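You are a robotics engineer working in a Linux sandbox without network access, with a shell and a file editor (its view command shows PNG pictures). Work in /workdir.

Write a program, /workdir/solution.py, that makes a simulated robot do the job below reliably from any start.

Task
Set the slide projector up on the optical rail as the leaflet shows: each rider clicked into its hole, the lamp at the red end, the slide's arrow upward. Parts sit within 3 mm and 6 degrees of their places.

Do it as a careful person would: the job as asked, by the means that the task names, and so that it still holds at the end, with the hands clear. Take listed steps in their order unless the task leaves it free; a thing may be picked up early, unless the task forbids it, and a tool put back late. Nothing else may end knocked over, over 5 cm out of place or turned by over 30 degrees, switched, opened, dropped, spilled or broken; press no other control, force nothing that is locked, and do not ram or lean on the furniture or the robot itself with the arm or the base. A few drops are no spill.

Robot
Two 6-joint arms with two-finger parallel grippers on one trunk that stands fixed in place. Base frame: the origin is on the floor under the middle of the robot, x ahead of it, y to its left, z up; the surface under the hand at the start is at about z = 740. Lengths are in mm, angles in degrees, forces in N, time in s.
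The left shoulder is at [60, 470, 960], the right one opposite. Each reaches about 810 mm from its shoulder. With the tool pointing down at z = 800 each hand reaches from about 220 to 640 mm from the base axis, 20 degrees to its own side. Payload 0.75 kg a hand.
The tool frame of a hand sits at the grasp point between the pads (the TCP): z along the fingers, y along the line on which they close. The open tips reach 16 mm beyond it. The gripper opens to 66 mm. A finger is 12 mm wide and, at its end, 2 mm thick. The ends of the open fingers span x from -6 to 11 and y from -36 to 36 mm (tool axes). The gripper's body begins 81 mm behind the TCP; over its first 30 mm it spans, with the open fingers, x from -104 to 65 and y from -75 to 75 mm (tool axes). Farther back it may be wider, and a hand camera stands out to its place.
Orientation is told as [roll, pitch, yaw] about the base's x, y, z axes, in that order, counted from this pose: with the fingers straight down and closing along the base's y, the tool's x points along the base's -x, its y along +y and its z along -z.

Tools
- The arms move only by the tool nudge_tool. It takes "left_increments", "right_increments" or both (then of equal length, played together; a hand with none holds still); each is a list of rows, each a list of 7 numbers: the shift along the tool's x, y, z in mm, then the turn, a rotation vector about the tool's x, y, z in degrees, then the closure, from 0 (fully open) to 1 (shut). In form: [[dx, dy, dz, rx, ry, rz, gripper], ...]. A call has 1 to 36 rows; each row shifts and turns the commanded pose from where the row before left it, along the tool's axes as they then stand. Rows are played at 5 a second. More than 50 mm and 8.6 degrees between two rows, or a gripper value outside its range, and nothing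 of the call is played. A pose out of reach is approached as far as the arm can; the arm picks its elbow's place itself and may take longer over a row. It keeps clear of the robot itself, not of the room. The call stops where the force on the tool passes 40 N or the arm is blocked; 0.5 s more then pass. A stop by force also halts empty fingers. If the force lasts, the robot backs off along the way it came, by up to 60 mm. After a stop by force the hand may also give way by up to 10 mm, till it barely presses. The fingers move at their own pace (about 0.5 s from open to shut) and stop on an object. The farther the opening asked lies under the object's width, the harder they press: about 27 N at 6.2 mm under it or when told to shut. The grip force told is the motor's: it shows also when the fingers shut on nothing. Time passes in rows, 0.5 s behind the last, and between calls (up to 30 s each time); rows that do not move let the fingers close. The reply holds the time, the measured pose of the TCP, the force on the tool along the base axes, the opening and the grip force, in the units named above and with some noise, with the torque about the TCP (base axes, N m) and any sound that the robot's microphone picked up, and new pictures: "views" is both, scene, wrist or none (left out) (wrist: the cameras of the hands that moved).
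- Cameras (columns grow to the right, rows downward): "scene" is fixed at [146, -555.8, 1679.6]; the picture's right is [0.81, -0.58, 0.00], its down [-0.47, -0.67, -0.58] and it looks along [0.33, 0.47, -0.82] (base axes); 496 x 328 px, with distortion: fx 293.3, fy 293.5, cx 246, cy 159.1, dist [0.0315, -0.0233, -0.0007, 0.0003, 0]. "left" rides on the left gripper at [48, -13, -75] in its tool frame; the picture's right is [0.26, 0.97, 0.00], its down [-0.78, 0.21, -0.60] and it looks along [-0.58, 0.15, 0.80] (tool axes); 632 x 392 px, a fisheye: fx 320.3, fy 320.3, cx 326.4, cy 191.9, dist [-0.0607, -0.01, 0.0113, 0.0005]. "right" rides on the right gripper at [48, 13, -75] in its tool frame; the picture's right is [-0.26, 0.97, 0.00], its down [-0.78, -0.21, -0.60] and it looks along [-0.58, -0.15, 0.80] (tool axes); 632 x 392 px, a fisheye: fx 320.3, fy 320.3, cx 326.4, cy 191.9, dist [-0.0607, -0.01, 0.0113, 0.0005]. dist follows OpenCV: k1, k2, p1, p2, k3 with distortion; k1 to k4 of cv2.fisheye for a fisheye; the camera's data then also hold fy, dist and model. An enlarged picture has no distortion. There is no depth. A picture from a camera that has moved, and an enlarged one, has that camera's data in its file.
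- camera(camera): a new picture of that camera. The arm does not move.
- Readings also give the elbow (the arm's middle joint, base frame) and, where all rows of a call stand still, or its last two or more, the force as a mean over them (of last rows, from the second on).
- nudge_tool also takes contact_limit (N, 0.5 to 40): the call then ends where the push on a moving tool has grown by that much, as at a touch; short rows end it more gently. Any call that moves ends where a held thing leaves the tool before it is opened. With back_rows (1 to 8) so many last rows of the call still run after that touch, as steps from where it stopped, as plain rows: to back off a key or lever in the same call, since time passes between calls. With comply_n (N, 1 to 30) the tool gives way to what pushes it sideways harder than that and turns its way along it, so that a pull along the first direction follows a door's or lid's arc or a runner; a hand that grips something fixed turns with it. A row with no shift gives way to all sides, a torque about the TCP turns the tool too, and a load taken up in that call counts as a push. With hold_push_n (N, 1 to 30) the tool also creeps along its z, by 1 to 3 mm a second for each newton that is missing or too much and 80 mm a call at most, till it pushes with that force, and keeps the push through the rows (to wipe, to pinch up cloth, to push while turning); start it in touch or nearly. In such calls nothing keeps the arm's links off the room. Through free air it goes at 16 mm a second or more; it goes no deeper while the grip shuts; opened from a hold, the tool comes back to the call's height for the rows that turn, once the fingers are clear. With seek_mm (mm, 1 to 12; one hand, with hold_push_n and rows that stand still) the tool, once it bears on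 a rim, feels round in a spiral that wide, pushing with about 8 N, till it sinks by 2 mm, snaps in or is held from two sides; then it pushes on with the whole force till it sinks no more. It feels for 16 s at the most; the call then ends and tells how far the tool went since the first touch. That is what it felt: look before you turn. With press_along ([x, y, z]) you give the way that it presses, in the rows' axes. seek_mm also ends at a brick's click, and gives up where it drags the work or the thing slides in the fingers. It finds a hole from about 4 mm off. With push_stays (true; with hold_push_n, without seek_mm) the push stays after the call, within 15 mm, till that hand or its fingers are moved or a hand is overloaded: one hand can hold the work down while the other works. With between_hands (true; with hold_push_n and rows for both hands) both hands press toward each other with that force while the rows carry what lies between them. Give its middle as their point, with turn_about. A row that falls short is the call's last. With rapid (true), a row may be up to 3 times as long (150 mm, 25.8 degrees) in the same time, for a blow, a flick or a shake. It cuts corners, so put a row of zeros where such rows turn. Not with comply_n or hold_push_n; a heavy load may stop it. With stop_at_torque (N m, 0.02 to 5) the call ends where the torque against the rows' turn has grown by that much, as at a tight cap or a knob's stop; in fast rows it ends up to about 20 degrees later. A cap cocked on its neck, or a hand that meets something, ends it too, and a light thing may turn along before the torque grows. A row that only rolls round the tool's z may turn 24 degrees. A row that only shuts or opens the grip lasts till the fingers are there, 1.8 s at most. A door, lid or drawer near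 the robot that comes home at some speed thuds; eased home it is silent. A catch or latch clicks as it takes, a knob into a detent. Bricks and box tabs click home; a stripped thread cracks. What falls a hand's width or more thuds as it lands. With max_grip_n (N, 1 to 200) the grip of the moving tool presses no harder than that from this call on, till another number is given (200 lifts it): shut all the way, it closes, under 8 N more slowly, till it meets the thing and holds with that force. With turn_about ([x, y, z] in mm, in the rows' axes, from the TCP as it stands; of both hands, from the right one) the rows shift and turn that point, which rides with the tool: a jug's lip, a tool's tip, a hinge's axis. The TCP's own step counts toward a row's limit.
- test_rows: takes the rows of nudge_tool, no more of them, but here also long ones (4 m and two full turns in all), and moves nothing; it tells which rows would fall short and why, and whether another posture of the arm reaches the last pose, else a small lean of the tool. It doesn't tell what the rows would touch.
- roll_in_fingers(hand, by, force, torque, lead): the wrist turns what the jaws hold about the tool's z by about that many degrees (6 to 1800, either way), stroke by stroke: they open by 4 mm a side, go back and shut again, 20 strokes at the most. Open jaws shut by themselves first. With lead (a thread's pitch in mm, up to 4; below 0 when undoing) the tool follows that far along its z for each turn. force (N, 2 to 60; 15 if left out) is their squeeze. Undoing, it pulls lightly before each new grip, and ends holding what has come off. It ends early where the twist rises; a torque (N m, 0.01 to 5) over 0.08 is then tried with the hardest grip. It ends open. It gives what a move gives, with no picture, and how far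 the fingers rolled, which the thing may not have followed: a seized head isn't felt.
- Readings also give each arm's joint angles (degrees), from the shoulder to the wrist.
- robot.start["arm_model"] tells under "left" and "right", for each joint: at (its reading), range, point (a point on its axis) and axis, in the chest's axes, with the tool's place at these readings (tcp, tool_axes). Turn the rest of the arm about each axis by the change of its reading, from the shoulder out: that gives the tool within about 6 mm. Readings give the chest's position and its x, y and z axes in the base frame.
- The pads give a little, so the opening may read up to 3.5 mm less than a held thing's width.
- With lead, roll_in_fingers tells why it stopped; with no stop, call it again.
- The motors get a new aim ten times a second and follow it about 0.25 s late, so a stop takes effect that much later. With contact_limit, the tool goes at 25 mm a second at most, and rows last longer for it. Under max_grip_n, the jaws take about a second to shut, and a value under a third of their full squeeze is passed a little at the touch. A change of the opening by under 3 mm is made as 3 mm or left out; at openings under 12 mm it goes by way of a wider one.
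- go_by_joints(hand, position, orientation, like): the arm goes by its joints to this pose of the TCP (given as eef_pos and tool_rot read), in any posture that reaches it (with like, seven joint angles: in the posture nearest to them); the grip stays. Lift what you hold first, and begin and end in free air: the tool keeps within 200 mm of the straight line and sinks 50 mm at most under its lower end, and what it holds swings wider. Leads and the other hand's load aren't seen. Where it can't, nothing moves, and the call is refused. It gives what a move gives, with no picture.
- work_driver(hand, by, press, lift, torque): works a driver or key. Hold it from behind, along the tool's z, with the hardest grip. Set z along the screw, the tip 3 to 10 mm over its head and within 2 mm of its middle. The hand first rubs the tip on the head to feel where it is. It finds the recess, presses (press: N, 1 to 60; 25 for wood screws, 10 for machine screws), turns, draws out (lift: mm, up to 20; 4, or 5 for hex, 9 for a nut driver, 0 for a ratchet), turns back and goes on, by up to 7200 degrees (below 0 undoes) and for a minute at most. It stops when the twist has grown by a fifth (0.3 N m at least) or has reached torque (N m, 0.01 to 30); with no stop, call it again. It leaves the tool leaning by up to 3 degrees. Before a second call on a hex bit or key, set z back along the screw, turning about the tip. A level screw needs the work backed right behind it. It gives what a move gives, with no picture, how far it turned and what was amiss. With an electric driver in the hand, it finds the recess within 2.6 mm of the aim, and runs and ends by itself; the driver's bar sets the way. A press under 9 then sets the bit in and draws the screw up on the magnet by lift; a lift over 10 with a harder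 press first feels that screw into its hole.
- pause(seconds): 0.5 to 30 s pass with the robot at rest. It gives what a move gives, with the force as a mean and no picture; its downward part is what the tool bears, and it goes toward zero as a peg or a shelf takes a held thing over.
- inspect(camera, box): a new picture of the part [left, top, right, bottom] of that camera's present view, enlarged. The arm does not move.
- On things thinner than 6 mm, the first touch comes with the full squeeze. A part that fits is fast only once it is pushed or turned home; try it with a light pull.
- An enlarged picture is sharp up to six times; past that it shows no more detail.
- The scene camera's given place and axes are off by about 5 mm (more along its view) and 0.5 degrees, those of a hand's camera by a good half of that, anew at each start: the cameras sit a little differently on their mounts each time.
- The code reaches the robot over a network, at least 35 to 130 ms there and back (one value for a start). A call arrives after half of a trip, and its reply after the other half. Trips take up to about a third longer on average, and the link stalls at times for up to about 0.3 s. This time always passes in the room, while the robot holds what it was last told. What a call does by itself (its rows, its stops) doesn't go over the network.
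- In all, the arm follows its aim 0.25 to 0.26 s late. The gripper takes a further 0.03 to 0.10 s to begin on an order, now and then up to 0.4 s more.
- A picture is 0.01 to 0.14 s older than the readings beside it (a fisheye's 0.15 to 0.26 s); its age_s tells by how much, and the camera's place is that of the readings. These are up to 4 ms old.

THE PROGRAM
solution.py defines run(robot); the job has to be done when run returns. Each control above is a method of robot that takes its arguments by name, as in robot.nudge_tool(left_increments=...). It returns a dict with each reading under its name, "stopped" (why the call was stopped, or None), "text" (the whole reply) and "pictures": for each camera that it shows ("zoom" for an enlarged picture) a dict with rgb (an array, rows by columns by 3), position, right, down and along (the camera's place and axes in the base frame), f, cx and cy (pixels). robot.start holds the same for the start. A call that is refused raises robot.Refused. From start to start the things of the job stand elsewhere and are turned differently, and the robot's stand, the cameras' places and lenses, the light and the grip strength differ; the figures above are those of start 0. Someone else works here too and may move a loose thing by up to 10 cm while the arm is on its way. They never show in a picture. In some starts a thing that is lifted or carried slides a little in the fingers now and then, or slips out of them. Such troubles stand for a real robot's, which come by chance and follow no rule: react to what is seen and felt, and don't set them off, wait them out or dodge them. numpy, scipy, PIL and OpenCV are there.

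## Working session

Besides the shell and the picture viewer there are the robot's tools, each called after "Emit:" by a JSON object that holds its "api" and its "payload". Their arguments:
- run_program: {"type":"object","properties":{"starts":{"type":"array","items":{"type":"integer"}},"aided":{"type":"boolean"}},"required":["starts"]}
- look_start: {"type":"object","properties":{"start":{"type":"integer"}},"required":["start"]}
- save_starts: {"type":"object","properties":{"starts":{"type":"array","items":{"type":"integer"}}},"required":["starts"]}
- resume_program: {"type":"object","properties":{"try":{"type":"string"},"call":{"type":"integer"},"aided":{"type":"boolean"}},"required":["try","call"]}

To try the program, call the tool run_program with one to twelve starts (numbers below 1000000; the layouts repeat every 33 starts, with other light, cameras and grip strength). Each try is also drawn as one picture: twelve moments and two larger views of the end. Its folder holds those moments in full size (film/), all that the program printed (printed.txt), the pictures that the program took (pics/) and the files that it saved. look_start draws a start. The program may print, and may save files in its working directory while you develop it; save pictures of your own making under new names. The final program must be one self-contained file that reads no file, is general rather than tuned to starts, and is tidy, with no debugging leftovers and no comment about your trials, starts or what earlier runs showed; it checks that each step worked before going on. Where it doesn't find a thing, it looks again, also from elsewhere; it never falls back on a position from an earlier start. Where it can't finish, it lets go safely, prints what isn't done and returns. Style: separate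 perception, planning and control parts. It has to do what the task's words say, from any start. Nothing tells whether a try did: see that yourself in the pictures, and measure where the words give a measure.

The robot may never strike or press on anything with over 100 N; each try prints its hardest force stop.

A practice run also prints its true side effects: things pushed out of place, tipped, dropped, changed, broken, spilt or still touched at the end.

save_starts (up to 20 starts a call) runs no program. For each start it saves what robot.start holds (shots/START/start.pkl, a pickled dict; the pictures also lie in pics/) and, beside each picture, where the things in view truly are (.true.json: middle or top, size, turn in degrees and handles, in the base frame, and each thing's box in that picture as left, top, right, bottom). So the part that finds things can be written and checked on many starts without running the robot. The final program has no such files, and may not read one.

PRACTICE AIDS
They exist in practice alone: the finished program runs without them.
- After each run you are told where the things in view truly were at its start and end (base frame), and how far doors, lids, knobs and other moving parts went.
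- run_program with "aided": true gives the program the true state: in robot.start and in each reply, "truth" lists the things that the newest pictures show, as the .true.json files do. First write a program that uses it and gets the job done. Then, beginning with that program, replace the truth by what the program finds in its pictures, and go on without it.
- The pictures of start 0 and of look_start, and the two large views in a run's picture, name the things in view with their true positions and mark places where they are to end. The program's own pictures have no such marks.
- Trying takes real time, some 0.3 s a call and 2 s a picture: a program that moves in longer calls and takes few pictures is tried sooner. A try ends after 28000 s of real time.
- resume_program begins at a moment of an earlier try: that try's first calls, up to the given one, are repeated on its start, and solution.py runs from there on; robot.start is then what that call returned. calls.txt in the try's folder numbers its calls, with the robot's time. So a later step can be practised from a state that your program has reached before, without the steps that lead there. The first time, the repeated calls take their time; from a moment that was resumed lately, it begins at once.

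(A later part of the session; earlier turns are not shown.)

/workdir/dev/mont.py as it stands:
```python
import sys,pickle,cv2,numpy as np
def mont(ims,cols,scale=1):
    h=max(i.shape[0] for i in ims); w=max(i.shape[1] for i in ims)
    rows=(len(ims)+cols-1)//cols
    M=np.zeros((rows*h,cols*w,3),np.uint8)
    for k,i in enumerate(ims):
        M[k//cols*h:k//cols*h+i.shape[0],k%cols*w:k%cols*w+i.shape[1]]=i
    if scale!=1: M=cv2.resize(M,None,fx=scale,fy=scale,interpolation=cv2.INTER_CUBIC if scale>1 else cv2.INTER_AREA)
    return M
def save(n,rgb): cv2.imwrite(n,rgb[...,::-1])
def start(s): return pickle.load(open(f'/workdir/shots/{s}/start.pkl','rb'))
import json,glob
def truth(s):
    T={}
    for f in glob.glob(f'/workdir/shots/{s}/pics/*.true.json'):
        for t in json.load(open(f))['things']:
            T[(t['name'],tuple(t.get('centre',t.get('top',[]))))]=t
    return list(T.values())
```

View /workdir/tmp/a.png

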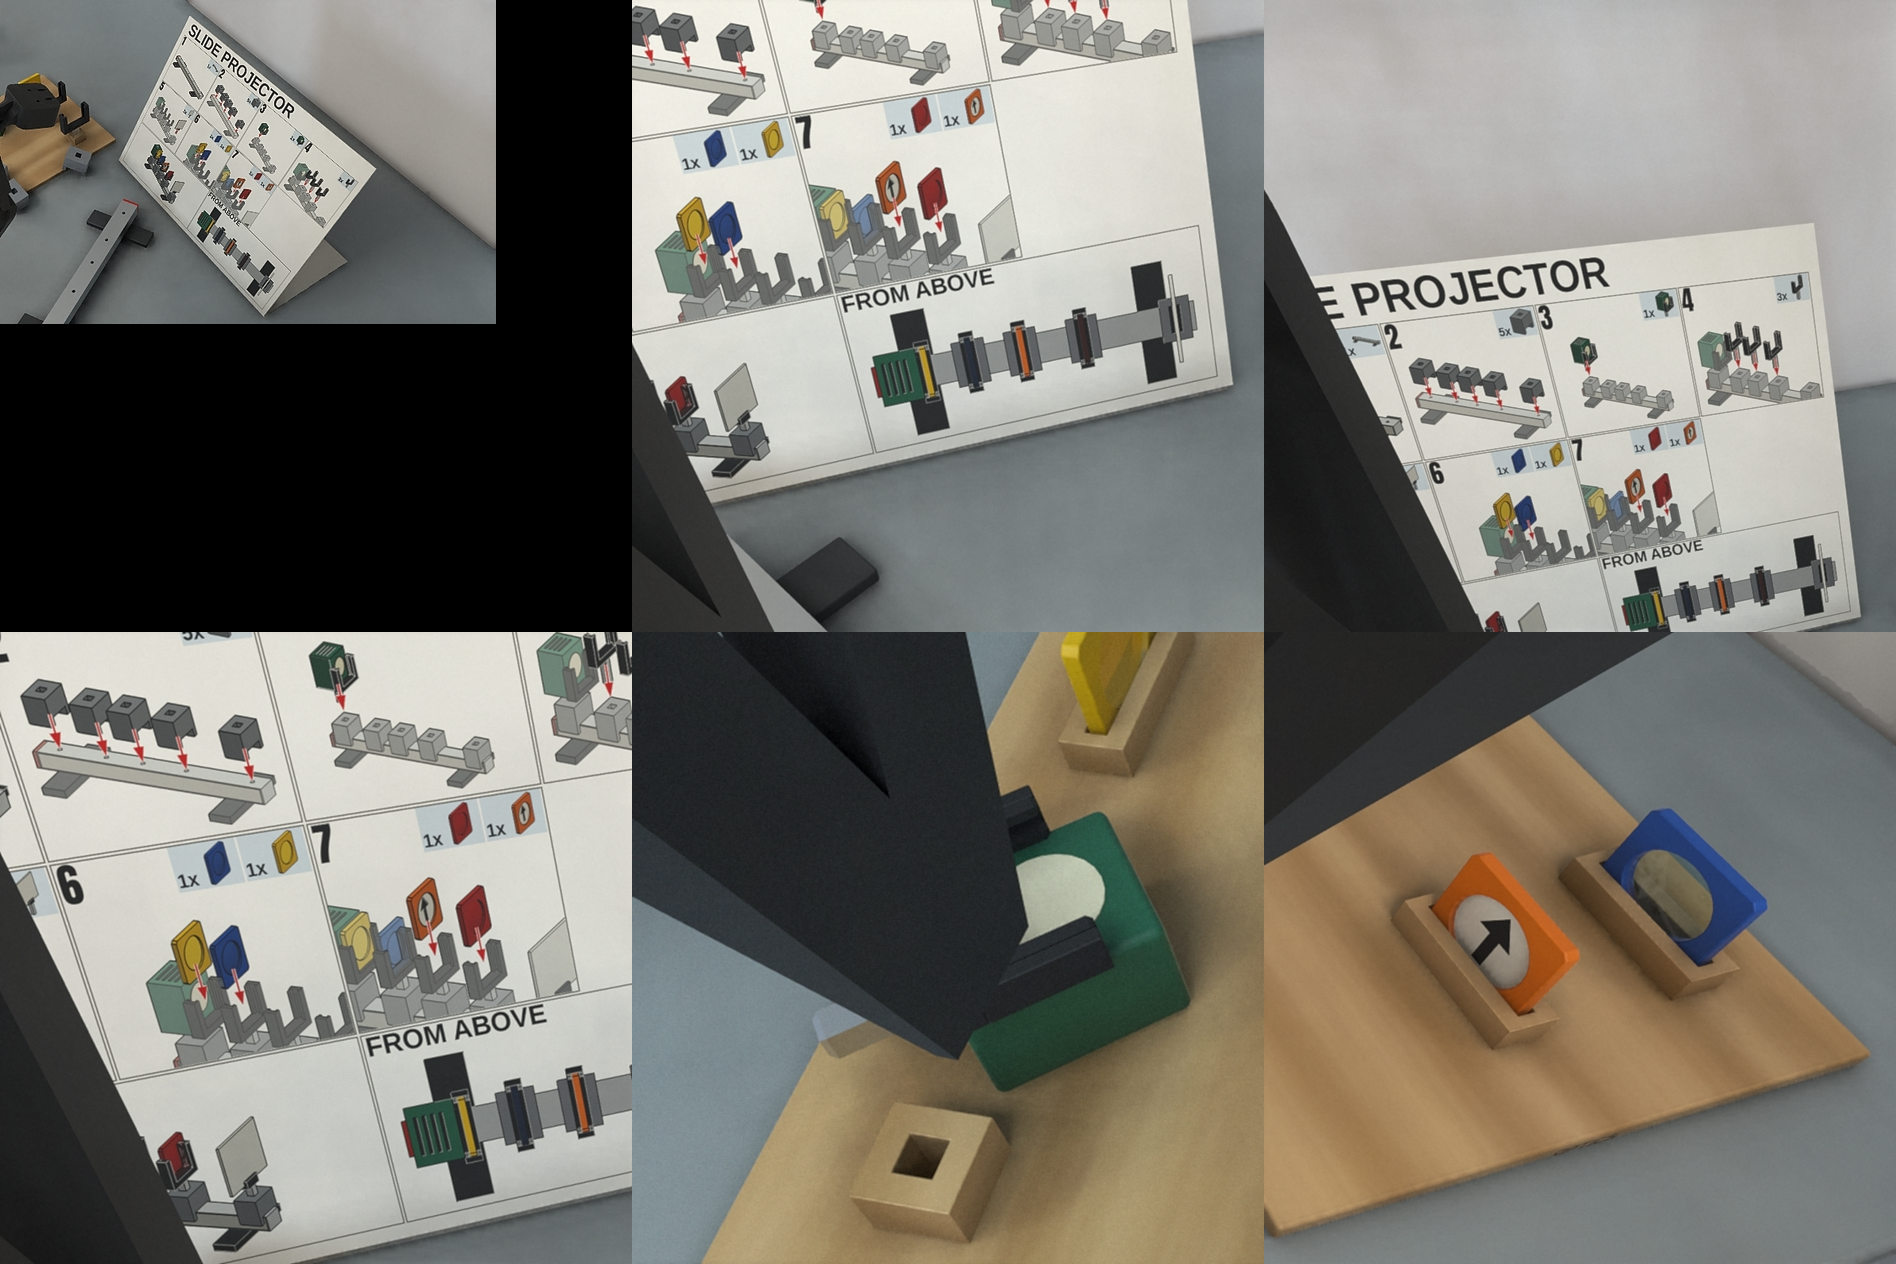

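View /workdir/runs/004_start0/film.png

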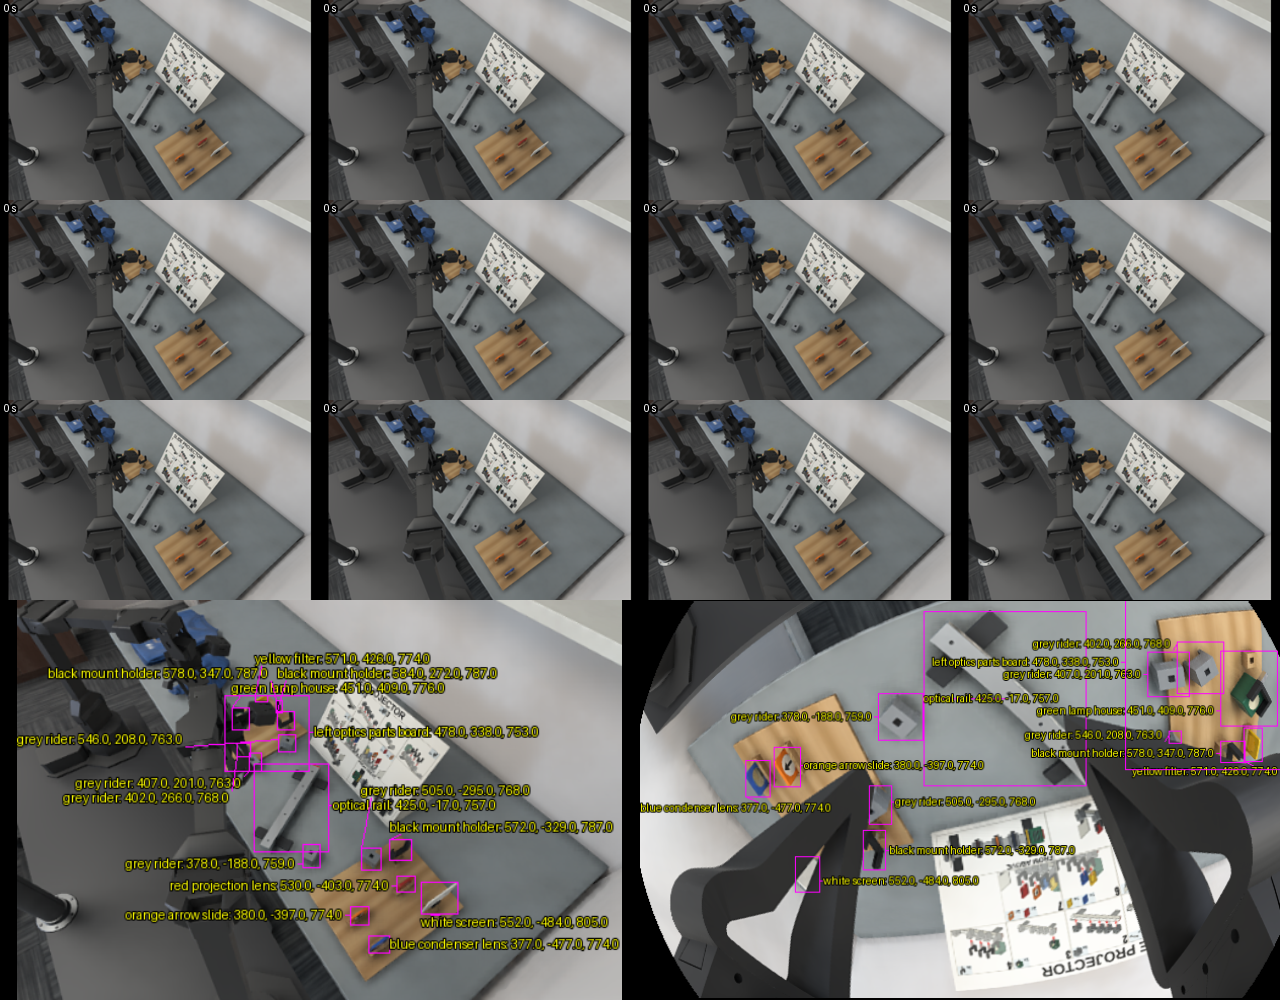

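```bash
cd /workdir
cat > dev/base.py <<'E'
import numpy as np, cv2, pickle, time
from scipy.spatial.transform import Rotation as Rot
np.set_printoptions(precision=2,suppress=True,linewidth=160)
DOWN=np.diag([-1.,1,-1])
def pose(R=None,p=(0,0,0)):
    T=np.eye(4)
    if R is not None: T[:3,:3]=R
    T[:3,3]=p; return T
def rv(v): return Rot.from_rotvec(np.asarray(v,float),degrees=True).as_matrix()
def rvec(R): return Rot.from_matrix(R[:3,:3]).as_rotvec(degrees=True)
def inv(T): return pose(T[:3,:3].T,-T[:3,:3].T@T[:3,3])
def read(r,h): return pose(Rot.from_euler('xyz',r[h+'_tool_rot'],degrees=True).as_matrix()@DOWN,r[h+'_eef_pos'])
def campose(p): return pose(np.array([p['right'],p['down'],p['along']]).T,p['position'])
def project(p,X):
    C=campose(p); x=(np.asarray(X,float)-C[:3,3])@C[:3,:3]
    if p.get('model')=='fisheye':
        r=np.hypot(x[...,0],x[...,1]); t=np.arctan2(r,x[...,2]); k=p['dist']
        s=t*(1+k[0]*t**2+k[1]*t**4+k[2]*t**6+k[3]*t**8)/np.maximum(r,1e-9)
    else: s=1/x[...,2]
    return x[...,:2]*s[...,None]*p['f']+[p['cx'],p['cy']]
class Bot:
    def __init__(s,robot):
        s.robot=robot; s.r=robot.start; s.log=[]
        s.g={h:(0. if s.r[h+'_grip_width']>64 else 1. if s.r[h+'_grasp_force']>5 else 1-s.r[h+'_grip_width']/66) for h in('left','right')}
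        s.cmd={h:read(s.r,h) for h in s.g}
    def call(s,n,**k):
        t=time.time(); r=getattr(s.robot,n)(**k)
        if 'left_eef_pos' in r: s.r=r
        s.log.append((n,k,r,time.time()-t)); return r
    def T(s,h): return read(s.r,h)
    def rows(s,h,A,B,step=30,ang=7):
        d=B[:3,3]-A[:3,3]; w=rvec(A[:3,:3].T@B[:3,:3])
        n=max(1,int(np.ceil(max(np.linalg.norm(d)/step,np.linalg.norm(w)/ang))))
        return [[*((A[:3,:3]@rv(w*i/n)).T@d/n).tolist(),*(w/n).tolist(),s.g[h]] for i in range(n)]
    def go(s,h,B,step=30,ang=7,still=0,frm='cmd',**k):
        rows=s.rows(h,s.cmd[h] if frm=='cmd' else s.T(h),B,step,ang)+[[0]*6+[s.g[h]]]*still
        s.cmd[h]=B.copy()
        for i in range(0,len(rows),36):
            r=s.call('nudge_tool',**{h+'_increments':rows[i:i+36]},**k)
            if r['stopped']: print('STOP',r['stopped']); break
        return r
    def err(s,h,B):
        T=s.T(h); return np.r_[T[:3,3]-B[:3,3],rvec(T[:3,:3]@B[:3,:3].T)]
    def grip(s,h,g,**k):
        s.g[h]=g; return s.call('nudge_tool',**{h+'_increments':[[0]*6+[g]]*2},**k)
    def pic(s,h):
        r=s.call('camera',camera=h); return r['pictures'][h]
    def zoom(s,h,p,X,half):
        u=project(p,X); b=[u[0]-half,u[1]-half,u[0]+half,u[1]+half]
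        b=[int(np.clip(v,0,m)) for v,m in zip(b,[p['rgb'].shape[1],p['rgb'].shape[0]]*2)]
        return s.call('inspect',camera=h,box=b)['pictures']['zoom']
    def save(s): pickle.dump(s.log,open('log.pkl','wb'))
def look(h,X,d,yaw,tilt=0):
    R=rv([0,0,yaw])@rv([0,-tilt,0])@DOWN
    sg=1 if h=='left' else -1
    c=np.array([48,-13*sg,-75.]); a=np.array([-.35,.1*sg,.93])
    return pose(R,np.array(X,float)-R@(c+a*d))
E
cat > solution.py <<'E'
import sys; sys.path.insert(0,'/workdir/dev')
from base import *
def run(robot):
    b=Bot(robot); t0=time.time()
    def view(h,X,d,yaw,tilt,half):
        B=look(h,X,d,yaw,tilt); r=b.go(h,B,still=1)
        print(h,B[:3,3],b.err(h,B),r[h+'_joint angles'],r[h+'_ft_force'],round(time.time()-t0))
        p=b.pic(h); b.zoom(h,p,X,half)
    try:
        view('right',[378,-188,759],200,30,0,70)
        print(b.r['text'])
        view('right',[378,-188,759],190,0,30,70)
        view('right',[378,-188,759],190,80,30,70)
        view('right',[425,-17,757],300,60,10,190)
        view('right',[320,-75,757],200,80,20,130)
        view('right',[505,-295,768],230,20,10,60)
        view('right',[572,-329,787],230,60,10,80)
        view('right',[552,-484,805],250,-50,10,100)
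        view('right',[380,-397,774],230,-50,10,60)
        view('left',[451,409,776],230,0,0,90)
        view('left',[451,409,776],230,-60,15,90)
        view('left',[451,409,776],230,40,20,90)
        view('left',[578,347,787],200,0,0,80)
        view('left',[578,347,787],200,-60,15,80)
        view('left',[530,40,757],220,-60,25,130)
        view('left',[425,-17,757],300,-60,20,190)
    finally:
        print([(l[0][:3],round(l[3],1)) for l in b.log]); b.save()
E
```

```text
(no output)
```

Emit:
{"api": "run_program", "payload": {"starts": [0], "aided": true}}

```text
start 0: the program ran to its end; ended at 44 s after 48 calls; force stops 0; side effects: none; picture: runs/005_start0/film.png
truly, at the start (base frame, mm): optical rail middle [425.0, -17.0, 757.0], turned -151.0 degrees; green lamp house middle [451.0, 409.0, 776.0], turned 137.0 degrees; black mount holder middle [584.0, 272.0, 787.0], turned -85.0 degrees; black mount holder middle [578.0, 347.0, 787.0], turned -85.0 degrees; black mount holder middle [572.0, -329.0, 787.0], turned -92.0 degrees; white screen middle [552.0, -484.0, 805.0], turned -92.0 degrees; yellow filter middle [571.0, 426.0, 774.0], turned -85.0 degrees; blue condenser lens middle [377.0, -477.0, 774.0], turned -92.0 degrees; orange arrow slide middle [380.0, -397.0, 774.0], turned -92.0 degrees; red projection lens middle [530.0, -403.0, 774.0], turned -92.0 degrees; grey rider middle [407.0, 201.0, 763.0], turned -172.0 degrees; grey rider middle [546.0, 208.0, 763.0], turned 41.0 degrees; grey rider middle [402.0, 266.0, 768.0], turned -153.0 degrees; grey rider middle [378.0, -188.0, 759.0], turned -62.0 degrees; grey rider middle [505.0, -295.0, 768.0], turned -161.0 degrees; left optics parts board middle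 [478.0, 338.0, 753.0], turned -85.0 degrees
truly, at the end (base frame, mm): optical rail middle [425.0, -17.0, 757.0], turned -151.0 degrees; green lamp house middle [451.0, 409.0, 776.0], turned 137.0 degrees; black mount holder middle [584.0, 272.0, 787.0], turned -85.0 degrees; black mount holder middle [578.0, 347.0, 787.0], turned -85.0 degrees; black mount holder middle [572.0, -329.0, 787.0], turned -92.0 degrees; white screen middle [552.0, -484.0, 805.0], turned -92.0 degrees; yellow filter middle [571.0, 426.0, 774.0], turned -85.0 degrees; blue condenser lens middle [377.0, -477.0, 774.0], turned -92.0 degrees; orange arrow slide middle [380.0, -397.0, 774.0], turned -92.0 degrees; red projection lens middle [530.0, -403.0, 774.0], turned -92.0 degrees; grey rider middle [407.0, 201.0, 763.0], turned -172.0 degrees; grey rider middle [546.0, 208.0, 763.0], turned 41.0 degrees; grey rider middle [402.0, 266.0, 768.0], turned -153.0 degrees; grey rider middle [378.0, -188.0, 759.0], turned -62.0 degrees; grey rider middle [505.0, -295.0, 768.0], turned -161.0 degrees; right optics parts board middle [470.0, -400.0, 753.0], turned -92.0 degrees
.0, 1.1] 4
right [ 360.48 -252.81  837.82] [-2.48  0.51  1.28  0.49 -0.09 -0.2 ] [22.9, 10.7, 0.0, 130.1, 52.1, 32.5, -100.2] [-4.4, -1.1, 1.0] 7
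right [364.5  -87.79 948.  ] [-1.1  -2.71  1.8   0.14  0.04 -0.18] [50.7, 20.4, 0.0, 83.9, 1.8, 65.8, -9.8] [-4.8, -4.8, -1.1] 10
right [ 302.92 -131.53  853.78] [-0.42  2.13 -4.08 -0.46  0.27  0.07] [49.9, 14.7, 0.0, 116.5, 18.1, 33.3, -44.0] [3.5, 5.1, -2.1] 12
right [ 448.84 -304.8   899.15] [-3.74  2.5  -0.65  0.67  0.46 -0.06] [23.5, 12.5, 0.0, 106.4, 0.2, 51.3, 3.5] [-5.9, -1.8, -0.1] 14
right [ 535.28 -372.61  918.15] [-4.18 -0.09  0.25  0.61  0.44 -0.38] [8.2, 23.8, 0.0, 84.8, 9.3, 65.8, -54.8] [-7.4, -0.6, -1.2] 17
right [ 518.61 -425.54  953.25] [-3.41  2.04 -8.85  0.92  1.55  0.3 ] [9.0, 19.3, 0.0, 86.6, -7.8, 70.5, 61.0] [-2.1, -0.8, -2.8] 21
right [ 351.58 -347.58  905.15] [ 1.12 -0.42 -1.75  0.5   0.81 -0.05] [28.2, -0.6, 0.0, 122.8, -10.7, 56.7, 84.0] [5.5, 2.8, -0.7] 23
left [418.5 399.  914.9] [ 1.3 -1.9  2.3 -0.3 -0.1  0.1] [11.3, 7.4, 0.0, 108.9, 0.3, 63.6, 11.3] [0.7, -0.7, 2.8] 26
left [408.67 462.32 901.76] [ 0.53 -4.22 -3.16 -0.7   0.6   0.26] [-6.2, 3.3, 0.0, 120.1, 18.1, 52.5, -76.4] [5.1, 0.3, 0.0] 29
left [397.64 351.17 895.41] [-2.84  0.23 -1.01 -0.46  0.4  -0.13] [29.6, 4.1, 0.0, 121.0, -23.7, 50.4, 84.0] [-4.3, 2.7, -0.6] 32
left [556. 340. 898.] [-1.9 -0.8 -2.4 -0.4  0.2  0.1] [14.6, 35.2, 0.0, 69.4, 0.5, 75.5, 14.6] [-9.2, 2.2, 0.2] 34
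left [546.95 386.78 888.52] [ -1.05  -1.98 -11.62  -0.39   1.45   0.12] [4.8, 28.2, 0.0, 86.6, 14.9, 58.7, -62.0] [8.2, -0.4, -1.2] 37
left [481.68 105.7  862.2 ] [-3.68  1.4  -1.    0.12  0.59 -0.41] [37.5, 32.3, 0.0, 85.2, 15.0, 40.8, -32.4] [-6.1, 4.3, 1.5] 39
left [348.61  81.31 929.2 ] [ 1.19 -1.71 -7.8   0.56  0.43 -0.23] [52.3, 17.1, 0.0, 96.3, 3.6, 47.5, -10.0] [5.0, -5.0, -0.8] 42
[('nud', 1.4), ('cam', 0.8), ('ins', 0.6), ('nud', 1.2), ('cam', 0.8), ('ins', 0.6), ('nud', 1.7), ('cam', 0.7), ('ins', 0.6), ('nud', 1.2), ('cam', 0.7), ('ins', 0.6), ('nud', 1.0), ('cam', 0.6), ('ins', 0.6), ('nud', 1.4), ('cam', 0.7), ('ins', 0.8), ('nud', 1.1), ('cam', 0.9), ('ins', 0.8), ('nud', 2.2), ('cam', 0.8), ('ins', 0.5), ('nud', 1.1), ('cam', 0.6), ('ins', 0.5), ('nud', 1.4), ('cam', 0.7), ('ins', 0.5), ('nud', 1.4), ('cam', 0.6), ('ins', 0.6), ('nud', 2.0), ('cam', 0.7), ('ins', 0.7), ('nud', 1.1), ('cam', 0.6), ('ins', 0.5), ('nud', 1.3), ('cam', 0.7), ('ins', 0.5), ('nud', 1.5), ('cam', 0.6), ('ins', 0.5), ('nud', 1.0), ('cam', 0.7), ('ins', 0.6)]
```

```bash
cd /workdir; head -24 runs/005_start0/printed.txt | cut -c1-200; cd dev; cat >> mont.py <<'E'
def log(n): return pickle.load(open(glob.glob(f'/workdir/runs/{n:03d}_*/log.pkl')[0],'rb'))
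E
python3 -c "
from mont import *
L=log(5)
Z=[l[2]['pictures']['zoom']['rgb'][::-1,::-1] for l in L if l[0]=='inspect']
save('../tmp/a.png',mont(Z[:9],3)); save('../tmp/b.png',mont(Z[9:15],3))
print(L[1][2].keys(), L[2][2].keys())
"
```

```text
right [ 355.45 -192.94  870.  ] [-0.35  2.74  5.5   0.61 -0.46  0.1 ] [43.4, 17.3, 0.0, 103.5, 0.2, 58.5, 13.2] [1.0, 1.2, 2.6] 1
time_s: 2.6
left_eef_pos: [296.6, 193.0, 1085.6]
left_tool_rot: [0.8, 0.6, -0.2]
left_ft_force: [0.1, 0.1, 0.3]
left_moment: [-0.05, -0.02, -0.03]
left_grip_width: 65.9
left_grasp_force: 0.1
left_joint angles: [49.5, 1.8, 0.0, 83.0, 0.0, 96.2, 49.3]
left_elbow: [104.9, 417.1, 1258.1]
right_eef_pos: [355.1, -190.2, 875.5]
right_tool_rot: [0.3, -0.7, 30.1]
right_ft_force: [1.0, 1.2, 2.6]
right_moment: [-0.16, 0.07, 0.04]
right_grip_width: 65.9
right_grasp_force: 0.0
right_joint angles: [43.4, 17.3, 0.0, 103.5, 0.2, 58.5, 13.2]
right_elbow: [166.0, -370.0, 1229.1]
right joints allow a turn about the tool's z of: [160.0, -180.0]
chest position: [0.1, -0.2, 960.1]
chest axes: [[1.0, 0.0, 0.0], [0.0, 1.0, 0.0], [0.0, 0.0, 1.0]]
right [ 311.13 -182.    837.82] [ 1.97  3.3   5.38  0.95 -0.1  -0.05] [62.1, 13.1, 0.0, 124.9, -47.8, 36.2, 100.4] [0.8, 0.0, 1.1] 4
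right [ 360.48 -252.81  837.82] [-2.48  0.51  1.28  0.49 -0.09 -0.2 ] [22.9, 10.7, 0.0, 130.1, 52.1, 32.5, -100.2] [-4.4, -1.1, 1.0] 7
right [364.5  -87.79 948.  ] [-1.1  -2.71  1.8   0.14  0.04 -0.18] [50.7, 20.4, 0.0, 83.9, 1.8, 65.8, -9.8] [-4.8, -4.8, -1.1] 10
dict_keys(['stopped', 'text', 'taken', 'truth', 'pictures']) dict_keys(['stopped', 'text', '3.85 times; it has an f, cx and cy of its own', 'truth', 'pictures'])
```

View /workdir/tmp/a.png

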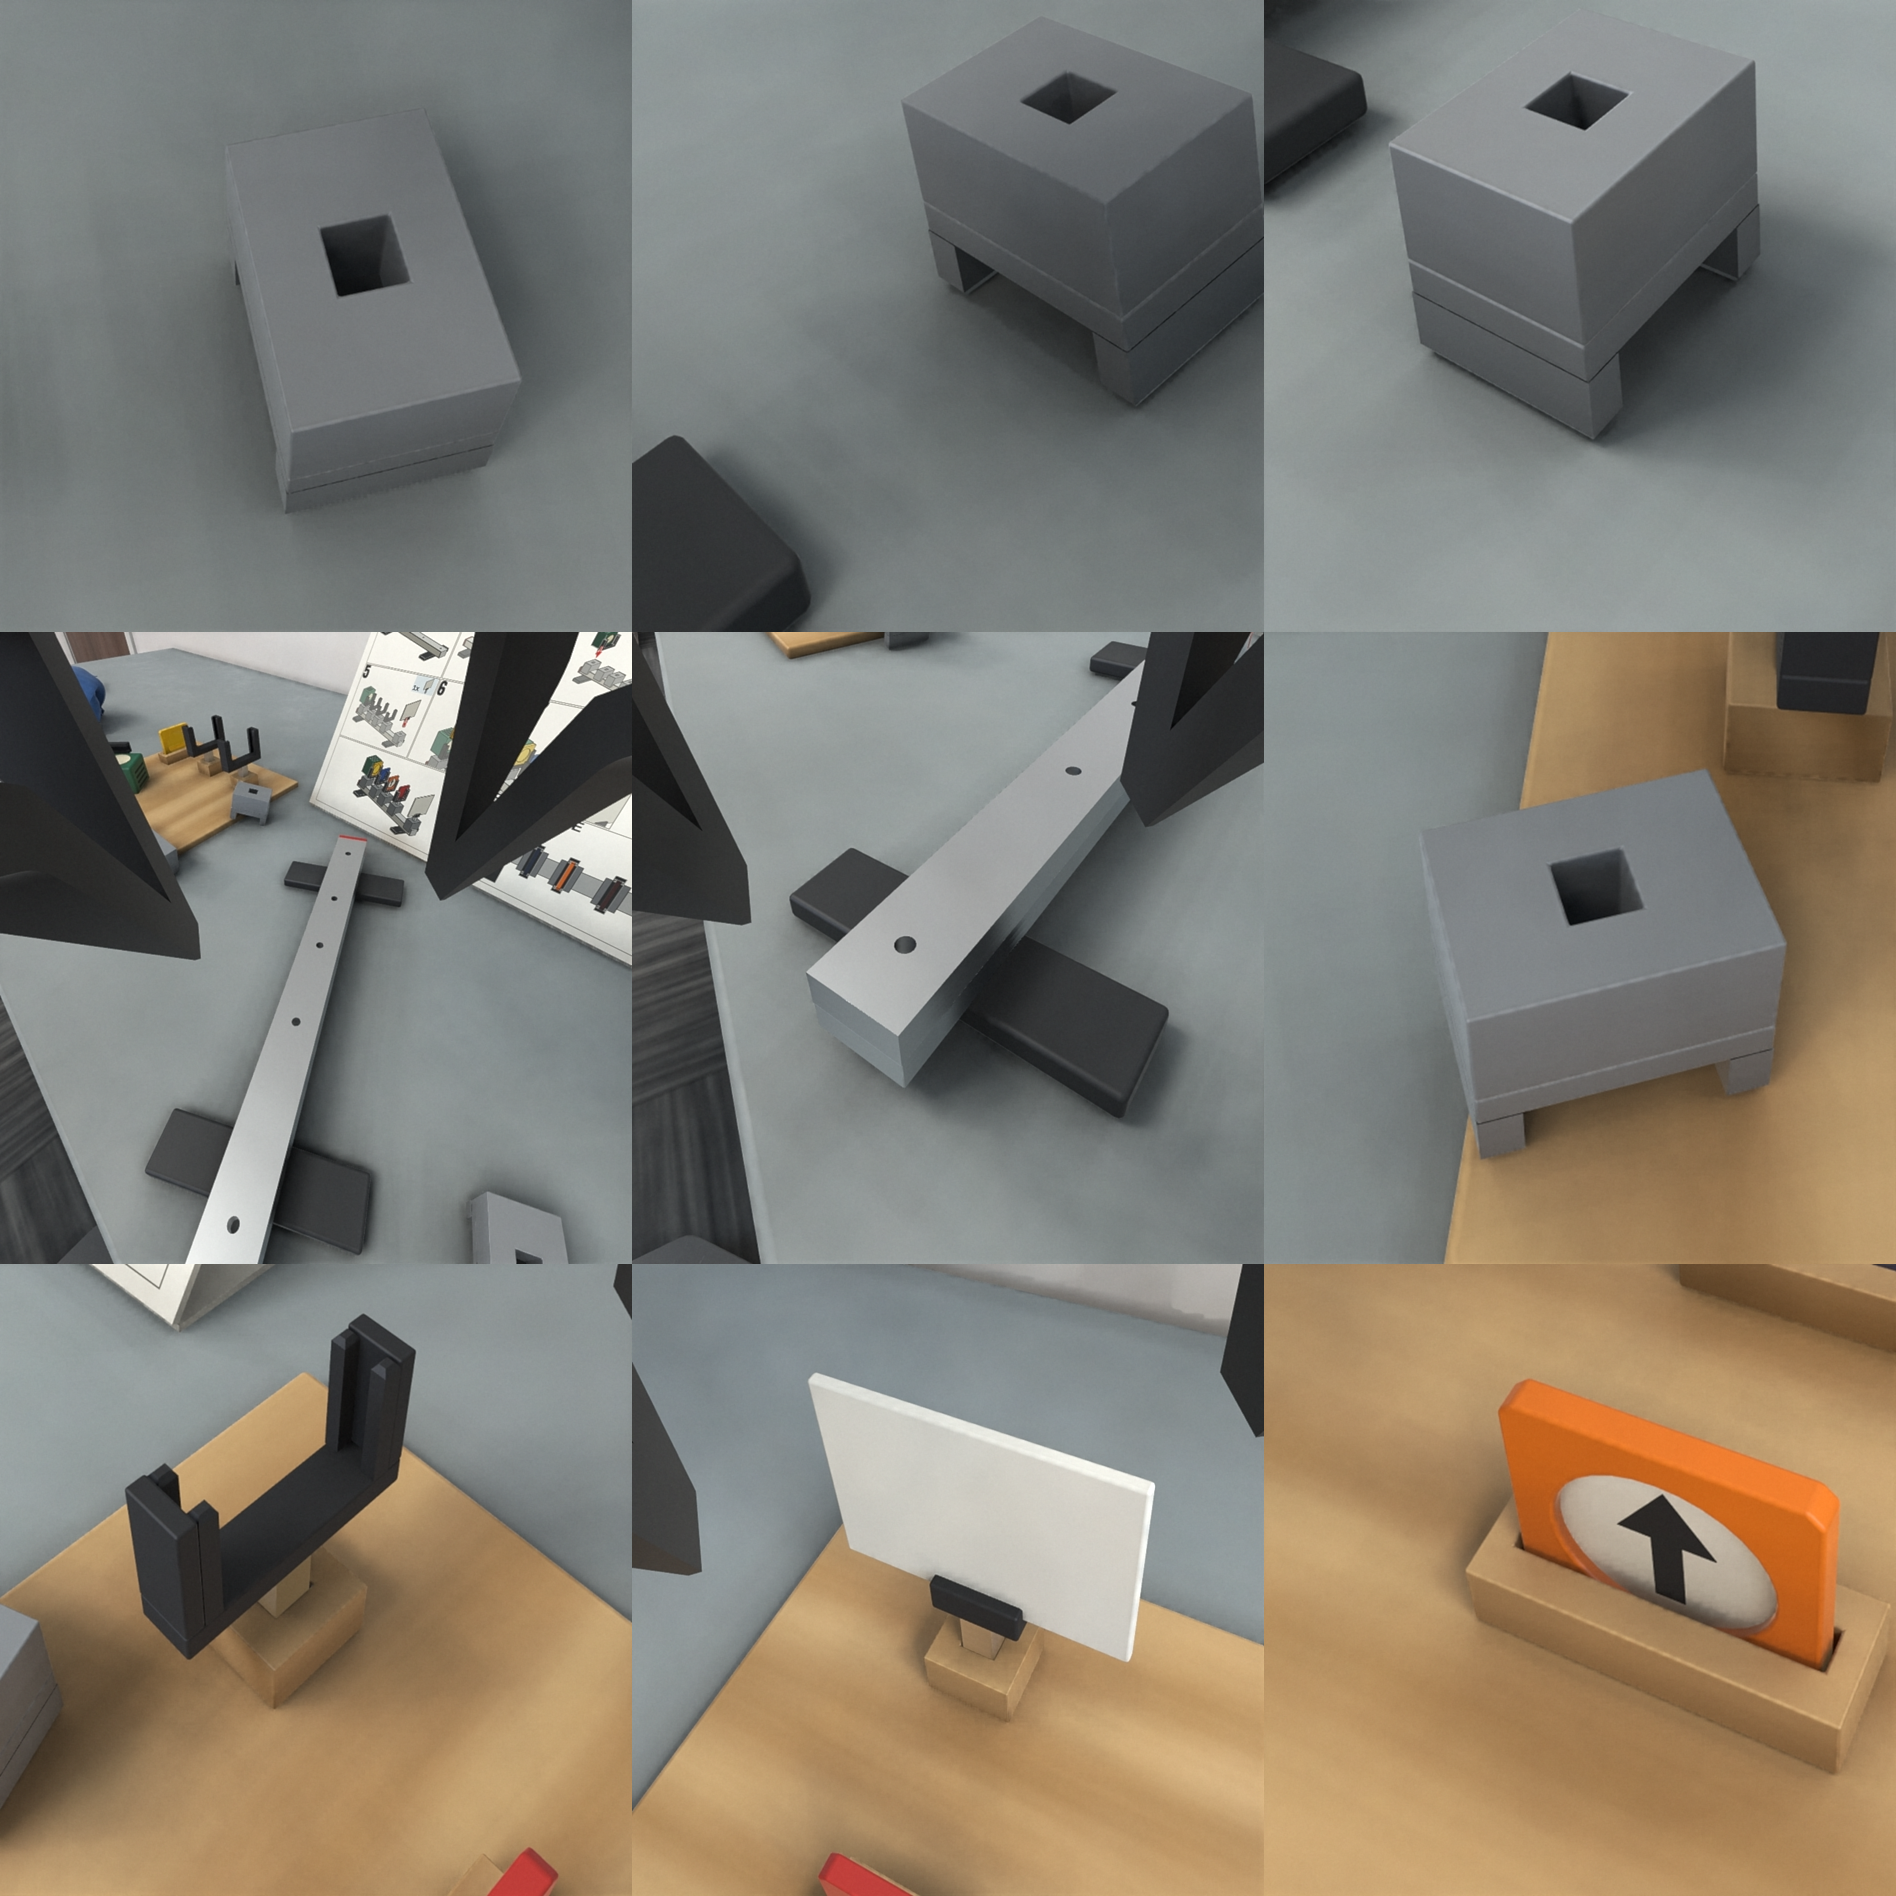

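View /workdir/tmp/b.png

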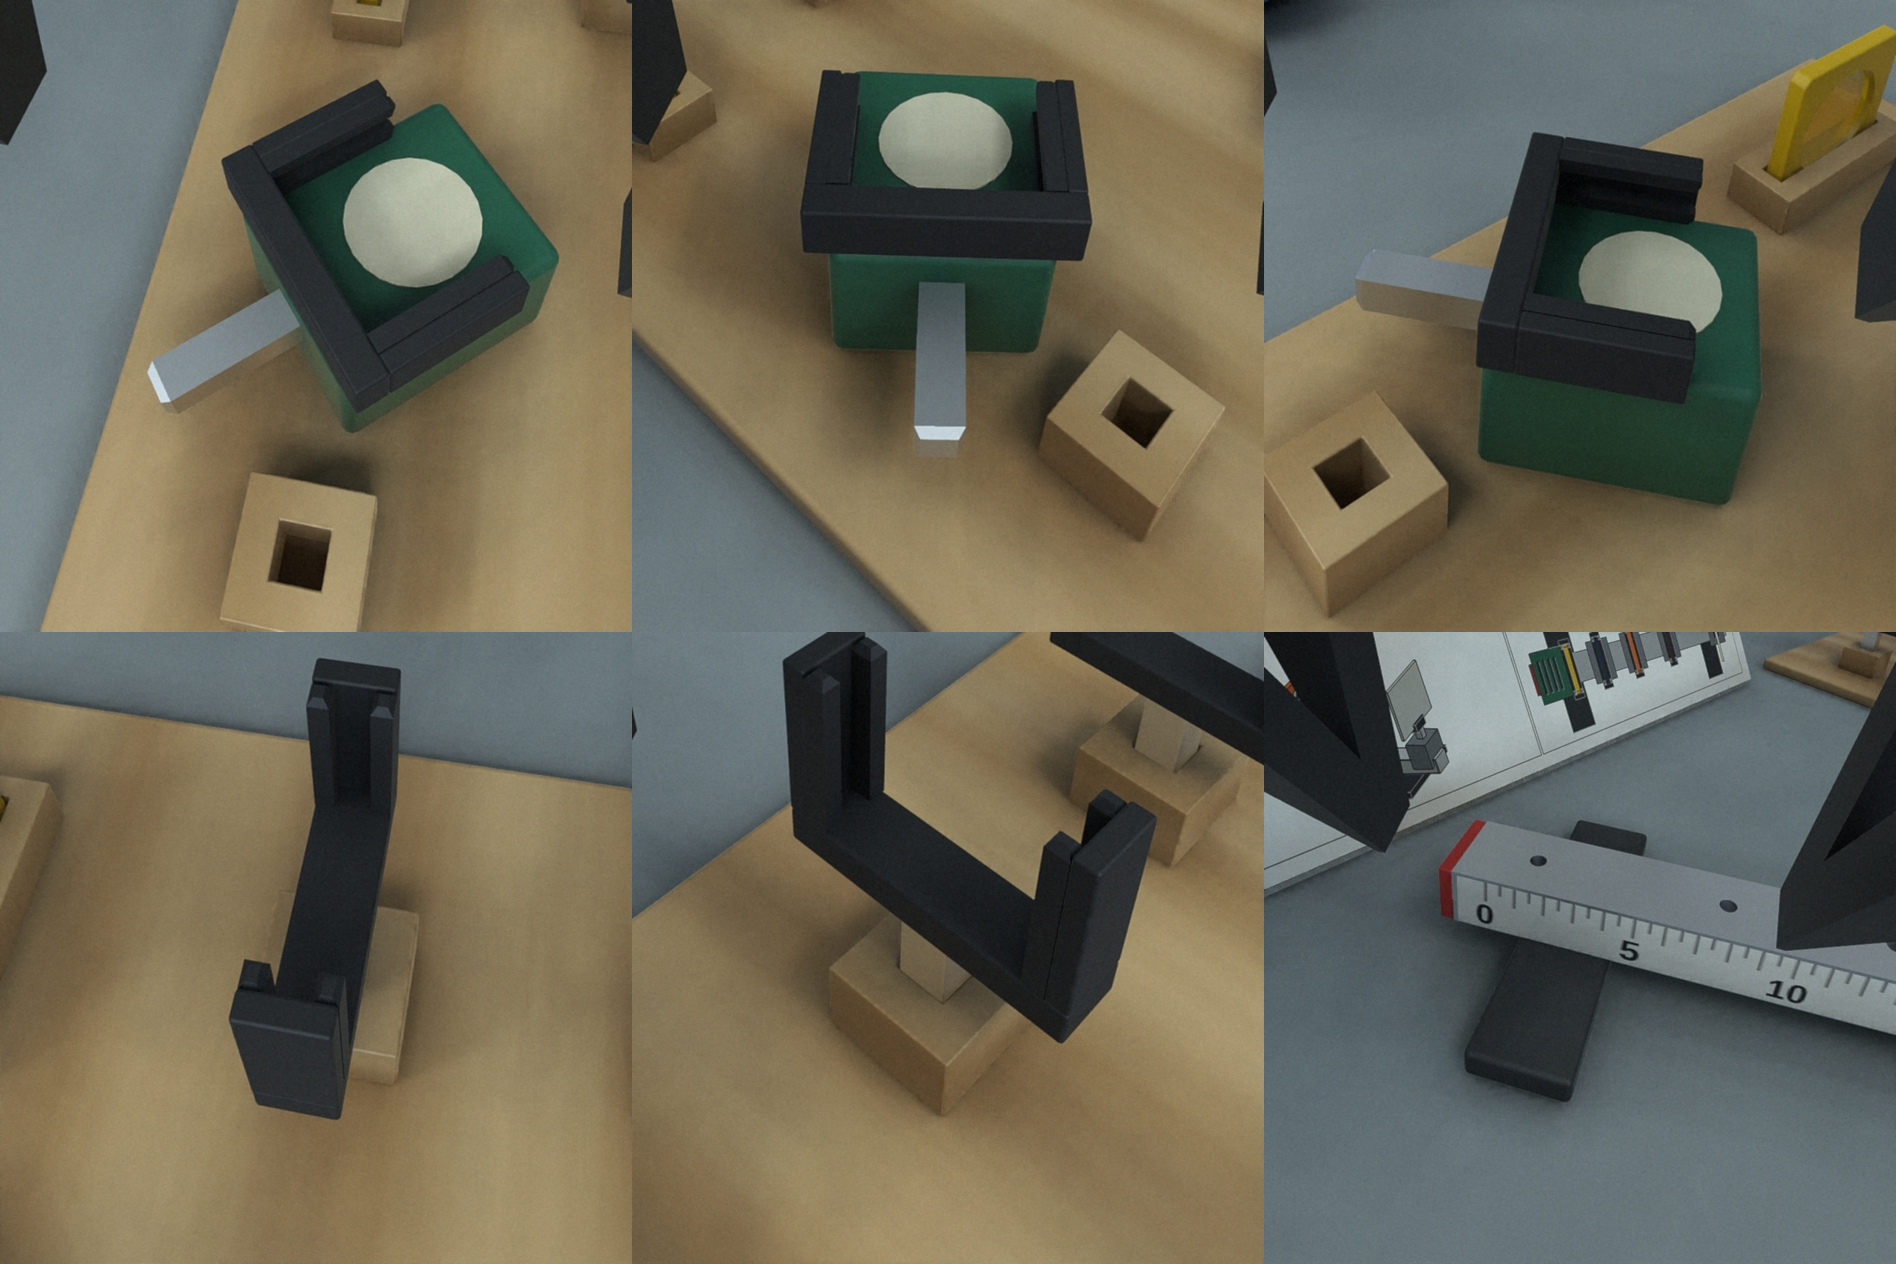

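```bash
cd /workdir; cat >> dev/base.py <<'E'
def Rz(a): return rv([0,0,a])
def Ry(a): return rv([0,a,0])
def joints(r,h): return np.array(r[h+'_joint angles'])[[0,1,3,4,5,6]]
def fk(h,q):
    s=-1 if h=='left' else 1
    A=Rz(s*q[0])@Ry(q[1]); B=A@Ry(q[2]); C=B@Rz(s*q[3])@Ry(q[4])@Rz(s*q[5])
    return pose(C,np.array([60,-470*s,960.])+A@[59.55,0,300]+B@[0,0,300]+C@[0,0,199.7])
def ik(h,T):
    s=-1 if h=='left' else 1
    w=T[:3,3]-199.7*T[:3,2]-[60,-470*s,960.]; a=np.hypot(59.55,300); d=np.linalg.norm(w); dg=np.degrees
    q1=dg(np.arctan2(w[1],w[0])); o=dg(np.arctan2(59.55,300))
    q2=dg(np.arctan2(np.hypot(*w[:2]),w[2])-np.arccos((a*a+d*d-9e4)/(2*a*d)))-o
    q3=180-dg(np.arccos((a*a+9e4-d*d)/(600*a)))+o
    e=Rot.from_matrix((Rz(q1)@Ry(q2+q3)).T@T[:3,:3]).as_euler('ZYZ',degrees=True)
    return np.array([s*q1,q2,q3,s*e[0],e[1],s*e[2]])
E
cd dev; python3 -c "
from mont import *; from base import *
for l in log(5)[::9]:
  for h in ('left','right'):
    r=l[2]; print(fk(h,joints(r,h))[:3,3]-r[h+'_eef_pos'], ik(h,read(r,h))-joints(r,h))
print(np.array([start(s)['chest position'] for s in range(33)]).std(0))
for s in range(0,33,4): p=start(s)['pictures']['left']; print(p['f'],p['cx'],p['cy'],p['dist'],p['rgb'].shape,start(s)['left_eef_pos'],start(s)['right_eef_pos'],(inv(read(start(s),'left'))@campose(p))[:3,2:].T.ravel())
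"
cd ..; cat > solution.py <<'E'
import sys; sys.path.insert(0,'/workdir/dev')
from base import *
def run(robot):
    b=Bot(robot)
    try:
        for h,X in (('right',[470,-140,740]),('left',[470,100,740])):
            T0=b.cmd[h]
            b.go(h,pose(DOWN,[450,-600 if h=='right' else 330,1000]))
            for g in (0,.25,.5,.75,1):
                b.grip(h,g); b.pic(h)
                if g in (0,.5,1): b.call('inspect',camera=h,box=[150,40,500,390])
            b.grip(h,0)
        h='right'
        B=look(h,[400,-30,770],190,60,15); b.go(h,B,still=2); q0=ik(h,B)
        for j in range(6):
            for d in [.3,.6,1,1.5,2.5,2.2,1.9,1.6,1.3,1,.5,0,-1,-.7,-.4,0]:
                q=q0.copy(); q[j]+=d
                b.go(h,fk(h,q),still=1,views='wrist')
    finally:
        b.save()
E
```

```text
[-0.06  0.04 -0.1 ] [ 0.03  0.01 -0.04 -0.07  0.02  0.02]
[-0.38 -0.28 -0.08] [ 0.01  0.04 -0.08 -0.05 -0.01  0.03]
[ 0.31  0.27 -0.1 ] [ 0.05  0.   -0.02  0.03  0.02  0.04]
[-0.35 -0.22 -0.11] [-0.04  0.04 -0.08  0.06 -0.01  0.04]
[ 0.31  0.27 -0.1 ] [ 0.05  0.   -0.02  0.03  0.02  0.04]
[-0.08  0.32 -0.11] [-0.03 -0.03  0.03 -0.01 -0.04 -0.  ]
[-0.11  0.07  0.01] [ 0.   -0.01  0.02  0.01 -0.06 -0.03]
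[0.01 0.26 0.34] [-0.01  0.02  0.06 -0.06 -0.07  0.16]
[ 0.51  0.22 -0.1 ] [ 0.06 -0.1   0.17 -0.05 -0.07  0.04]
[0.11 0.26 0.34] [-0.    0.    0.08 -0.06 -0.08  0.17]
[0.04 0.28 0.24] [ 0.    0.07 -0.07  0.06  0.04  0.07]
[0.11 0.16 0.34] [ 0.01  0.01  0.07 -0.06 -0.07  0.18]
[0.11 0.12 0.1 ]
320.3 326.4 191.9 [-0.06 -0.01  0.01  0.  ] (392, 632, 3) [296.4, 192.9, 1085.6] [279.5, -71.3, 1086.1] [ -0.58   0.15   0.8   48.14 -12.81 -75.49]
320.3 326.4 191.9 [-0.06 -0.01  0.01  0.  ] (392, 632, 3) [307.5, 175.4, 1063.5] [345.9, -66.3, 1012.5] [ -0.58   0.15   0.8   48.51 -13.05 -75.24]
320.3 326.4 191.9 [-0.06 -0.01  0.01  0.  ] (392, 632, 3) [346.2, 232.1, 1077.7] [283.0, -51.9, 1061.1] [ -0.58   0.15   0.8   48.17 -13.04 -75.01]
320.3 326.4 191.9 [-0.06 -0.01  0.01  0.  ] (392, 632, 3) [456.8, 280.9, 985.5] [339.5, -93.0, 1032.3] [ -0.58   0.15   0.8   48.31 -13.04 -75.43]
320.3 326.4 191.9 [-0.06 -0.01  0.01  0.  ] (392, 632, 3) [416.7, 364.0, 1086.5] [343.9, -72.8, 962.3] [ -0.58   0.15   0.8   48.16 -12.77 -75.43]
320.3 326.4 191.9 [-0.06 -0.01  0.01  0.  ] (392, 632, 3) [401.5, 255.5, 993.1] [346.5, -61.5, 1025.4] [ -0.58   0.15   0.8   48.34 -13.14 -75.44]
320.3 326.4 191.9 [-0.06 -0.01  0.01  0.  ] (392, 632, 3) [356.8, 324.7, 1019.4] [351.8, -20.9, 984.8] [ -0.58   0.15   0.8   48.13 -12.92 -75.45]
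320.3 326.4 191.9 [-0.06 -0.01  0.01  0.  ] (392, 632, 3) [356.7, 217.5, 1068.2] [280.2, -69.5, 1078.2] [ -0.58   0.15   0.8   48.28 -12.88 -75.35]
320.3 326.4 191.9 [-0.06 -0.01  0.01  0.  ] (392, 632, 3) [347.8, 231.6, 1052.5] [334.7, -111.6, 1044.5] [ -0.58   0.15   0.8   48.47 -12.93 -75.41]
```

Emit:
{"api": "run_program", "payload": {"starts": [0]}}

```text
start 0: the program ran to its end; ended at 122 s after 127 calls; force stops 0; side effects: none; picture: runs/006_start0/film.png
truly, at the start (base frame, mm): optical rail middle [425.0, -17.0, 757.0], turned -151.0 degrees; green lamp house middle [451.0, 409.0, 776.0], turned 137.0 degrees; black mount holder middle [584.0, 272.0, 787.0], turned -85.0 degrees; black mount holder middle [578.0, 347.0, 787.0], turned -85.0 degrees; black mount holder middle [572.0, -329.0, 787.0], turned -92.0 degrees; white screen middle [552.0, -484.0, 805.0], turned -92.0 degrees; yellow filter middle [571.0, 426.0, 774.0], turned -85.0 degrees; blue condenser lens middle [377.0, -477.0, 774.0], turned -92.0 degrees; orange arrow slide middle [380.0, -397.0, 774.0], turned -92.0 degrees; red projection lens middle [530.0, -403.0, 774.0], turned -92.0 degrees; grey rider middle [407.0, 201.0, 763.0], turned -172.0 degrees; grey rider middle [546.0, 208.0, 763.0], turned 41.0 degrees; grey rider middle [402.0, 266.0, 768.0], turned -153.0 degrees; grey rider middle [378.0, -188.0, 759.0], turned -62.0 degrees; grey rider middle [505.0, -295.0, 768.0], turned -161.0 degrees; left optics parts board middle [478.0, 338.0, 753.0], turned -85.0 degrees
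truly, at the end (base frame, mm): optical rail middle [425.0, -17.0, 757.0], turned -151.0 degrees; green lamp house middle [451.0, 409.0, 776.0], turned 137.0 degrees; black mount holder middle [584.0, 272.0, 787.0], turned -85.0 degrees; black mount holder middle [578.0, 347.0, 787.0], turned -85.0 degrees; black mount holder middle [572.0, -329.0, 787.0], turned -92.0 degrees; white screen middle [552.0, -484.0, 805.0], turned -92.0 degrees; yellow filter middle [571.0, 426.0, 774.0], turned -85.0 degrees; blue condenser lens middle [377.0, -477.0, 774.0], turned -92.0 degrees; orange arrow slide middle [380.0, -397.0, 774.0], turned -92.0 degrees; red projection lens middle [530.0, -403.0, 774.0], turned -92.0 degrees; grey rider middle [407.0, 201.0, 763.0], turned -172.0 degrees; grey rider middle [546.0, 208.0, 763.0], turned 41.0 degrees; grey rider middle [402.0, 266.0, 768.0], turned -153.0 degrees; grey rider middle [378.0, -188.0, 759.0], turned -62.0 degrees; grey rider middle [505.0, -295.0, 768.0], turned -161.0 degrees; left optics parts board middle [478.0, 338.0, 753.0], turned -85.0 degrees
```

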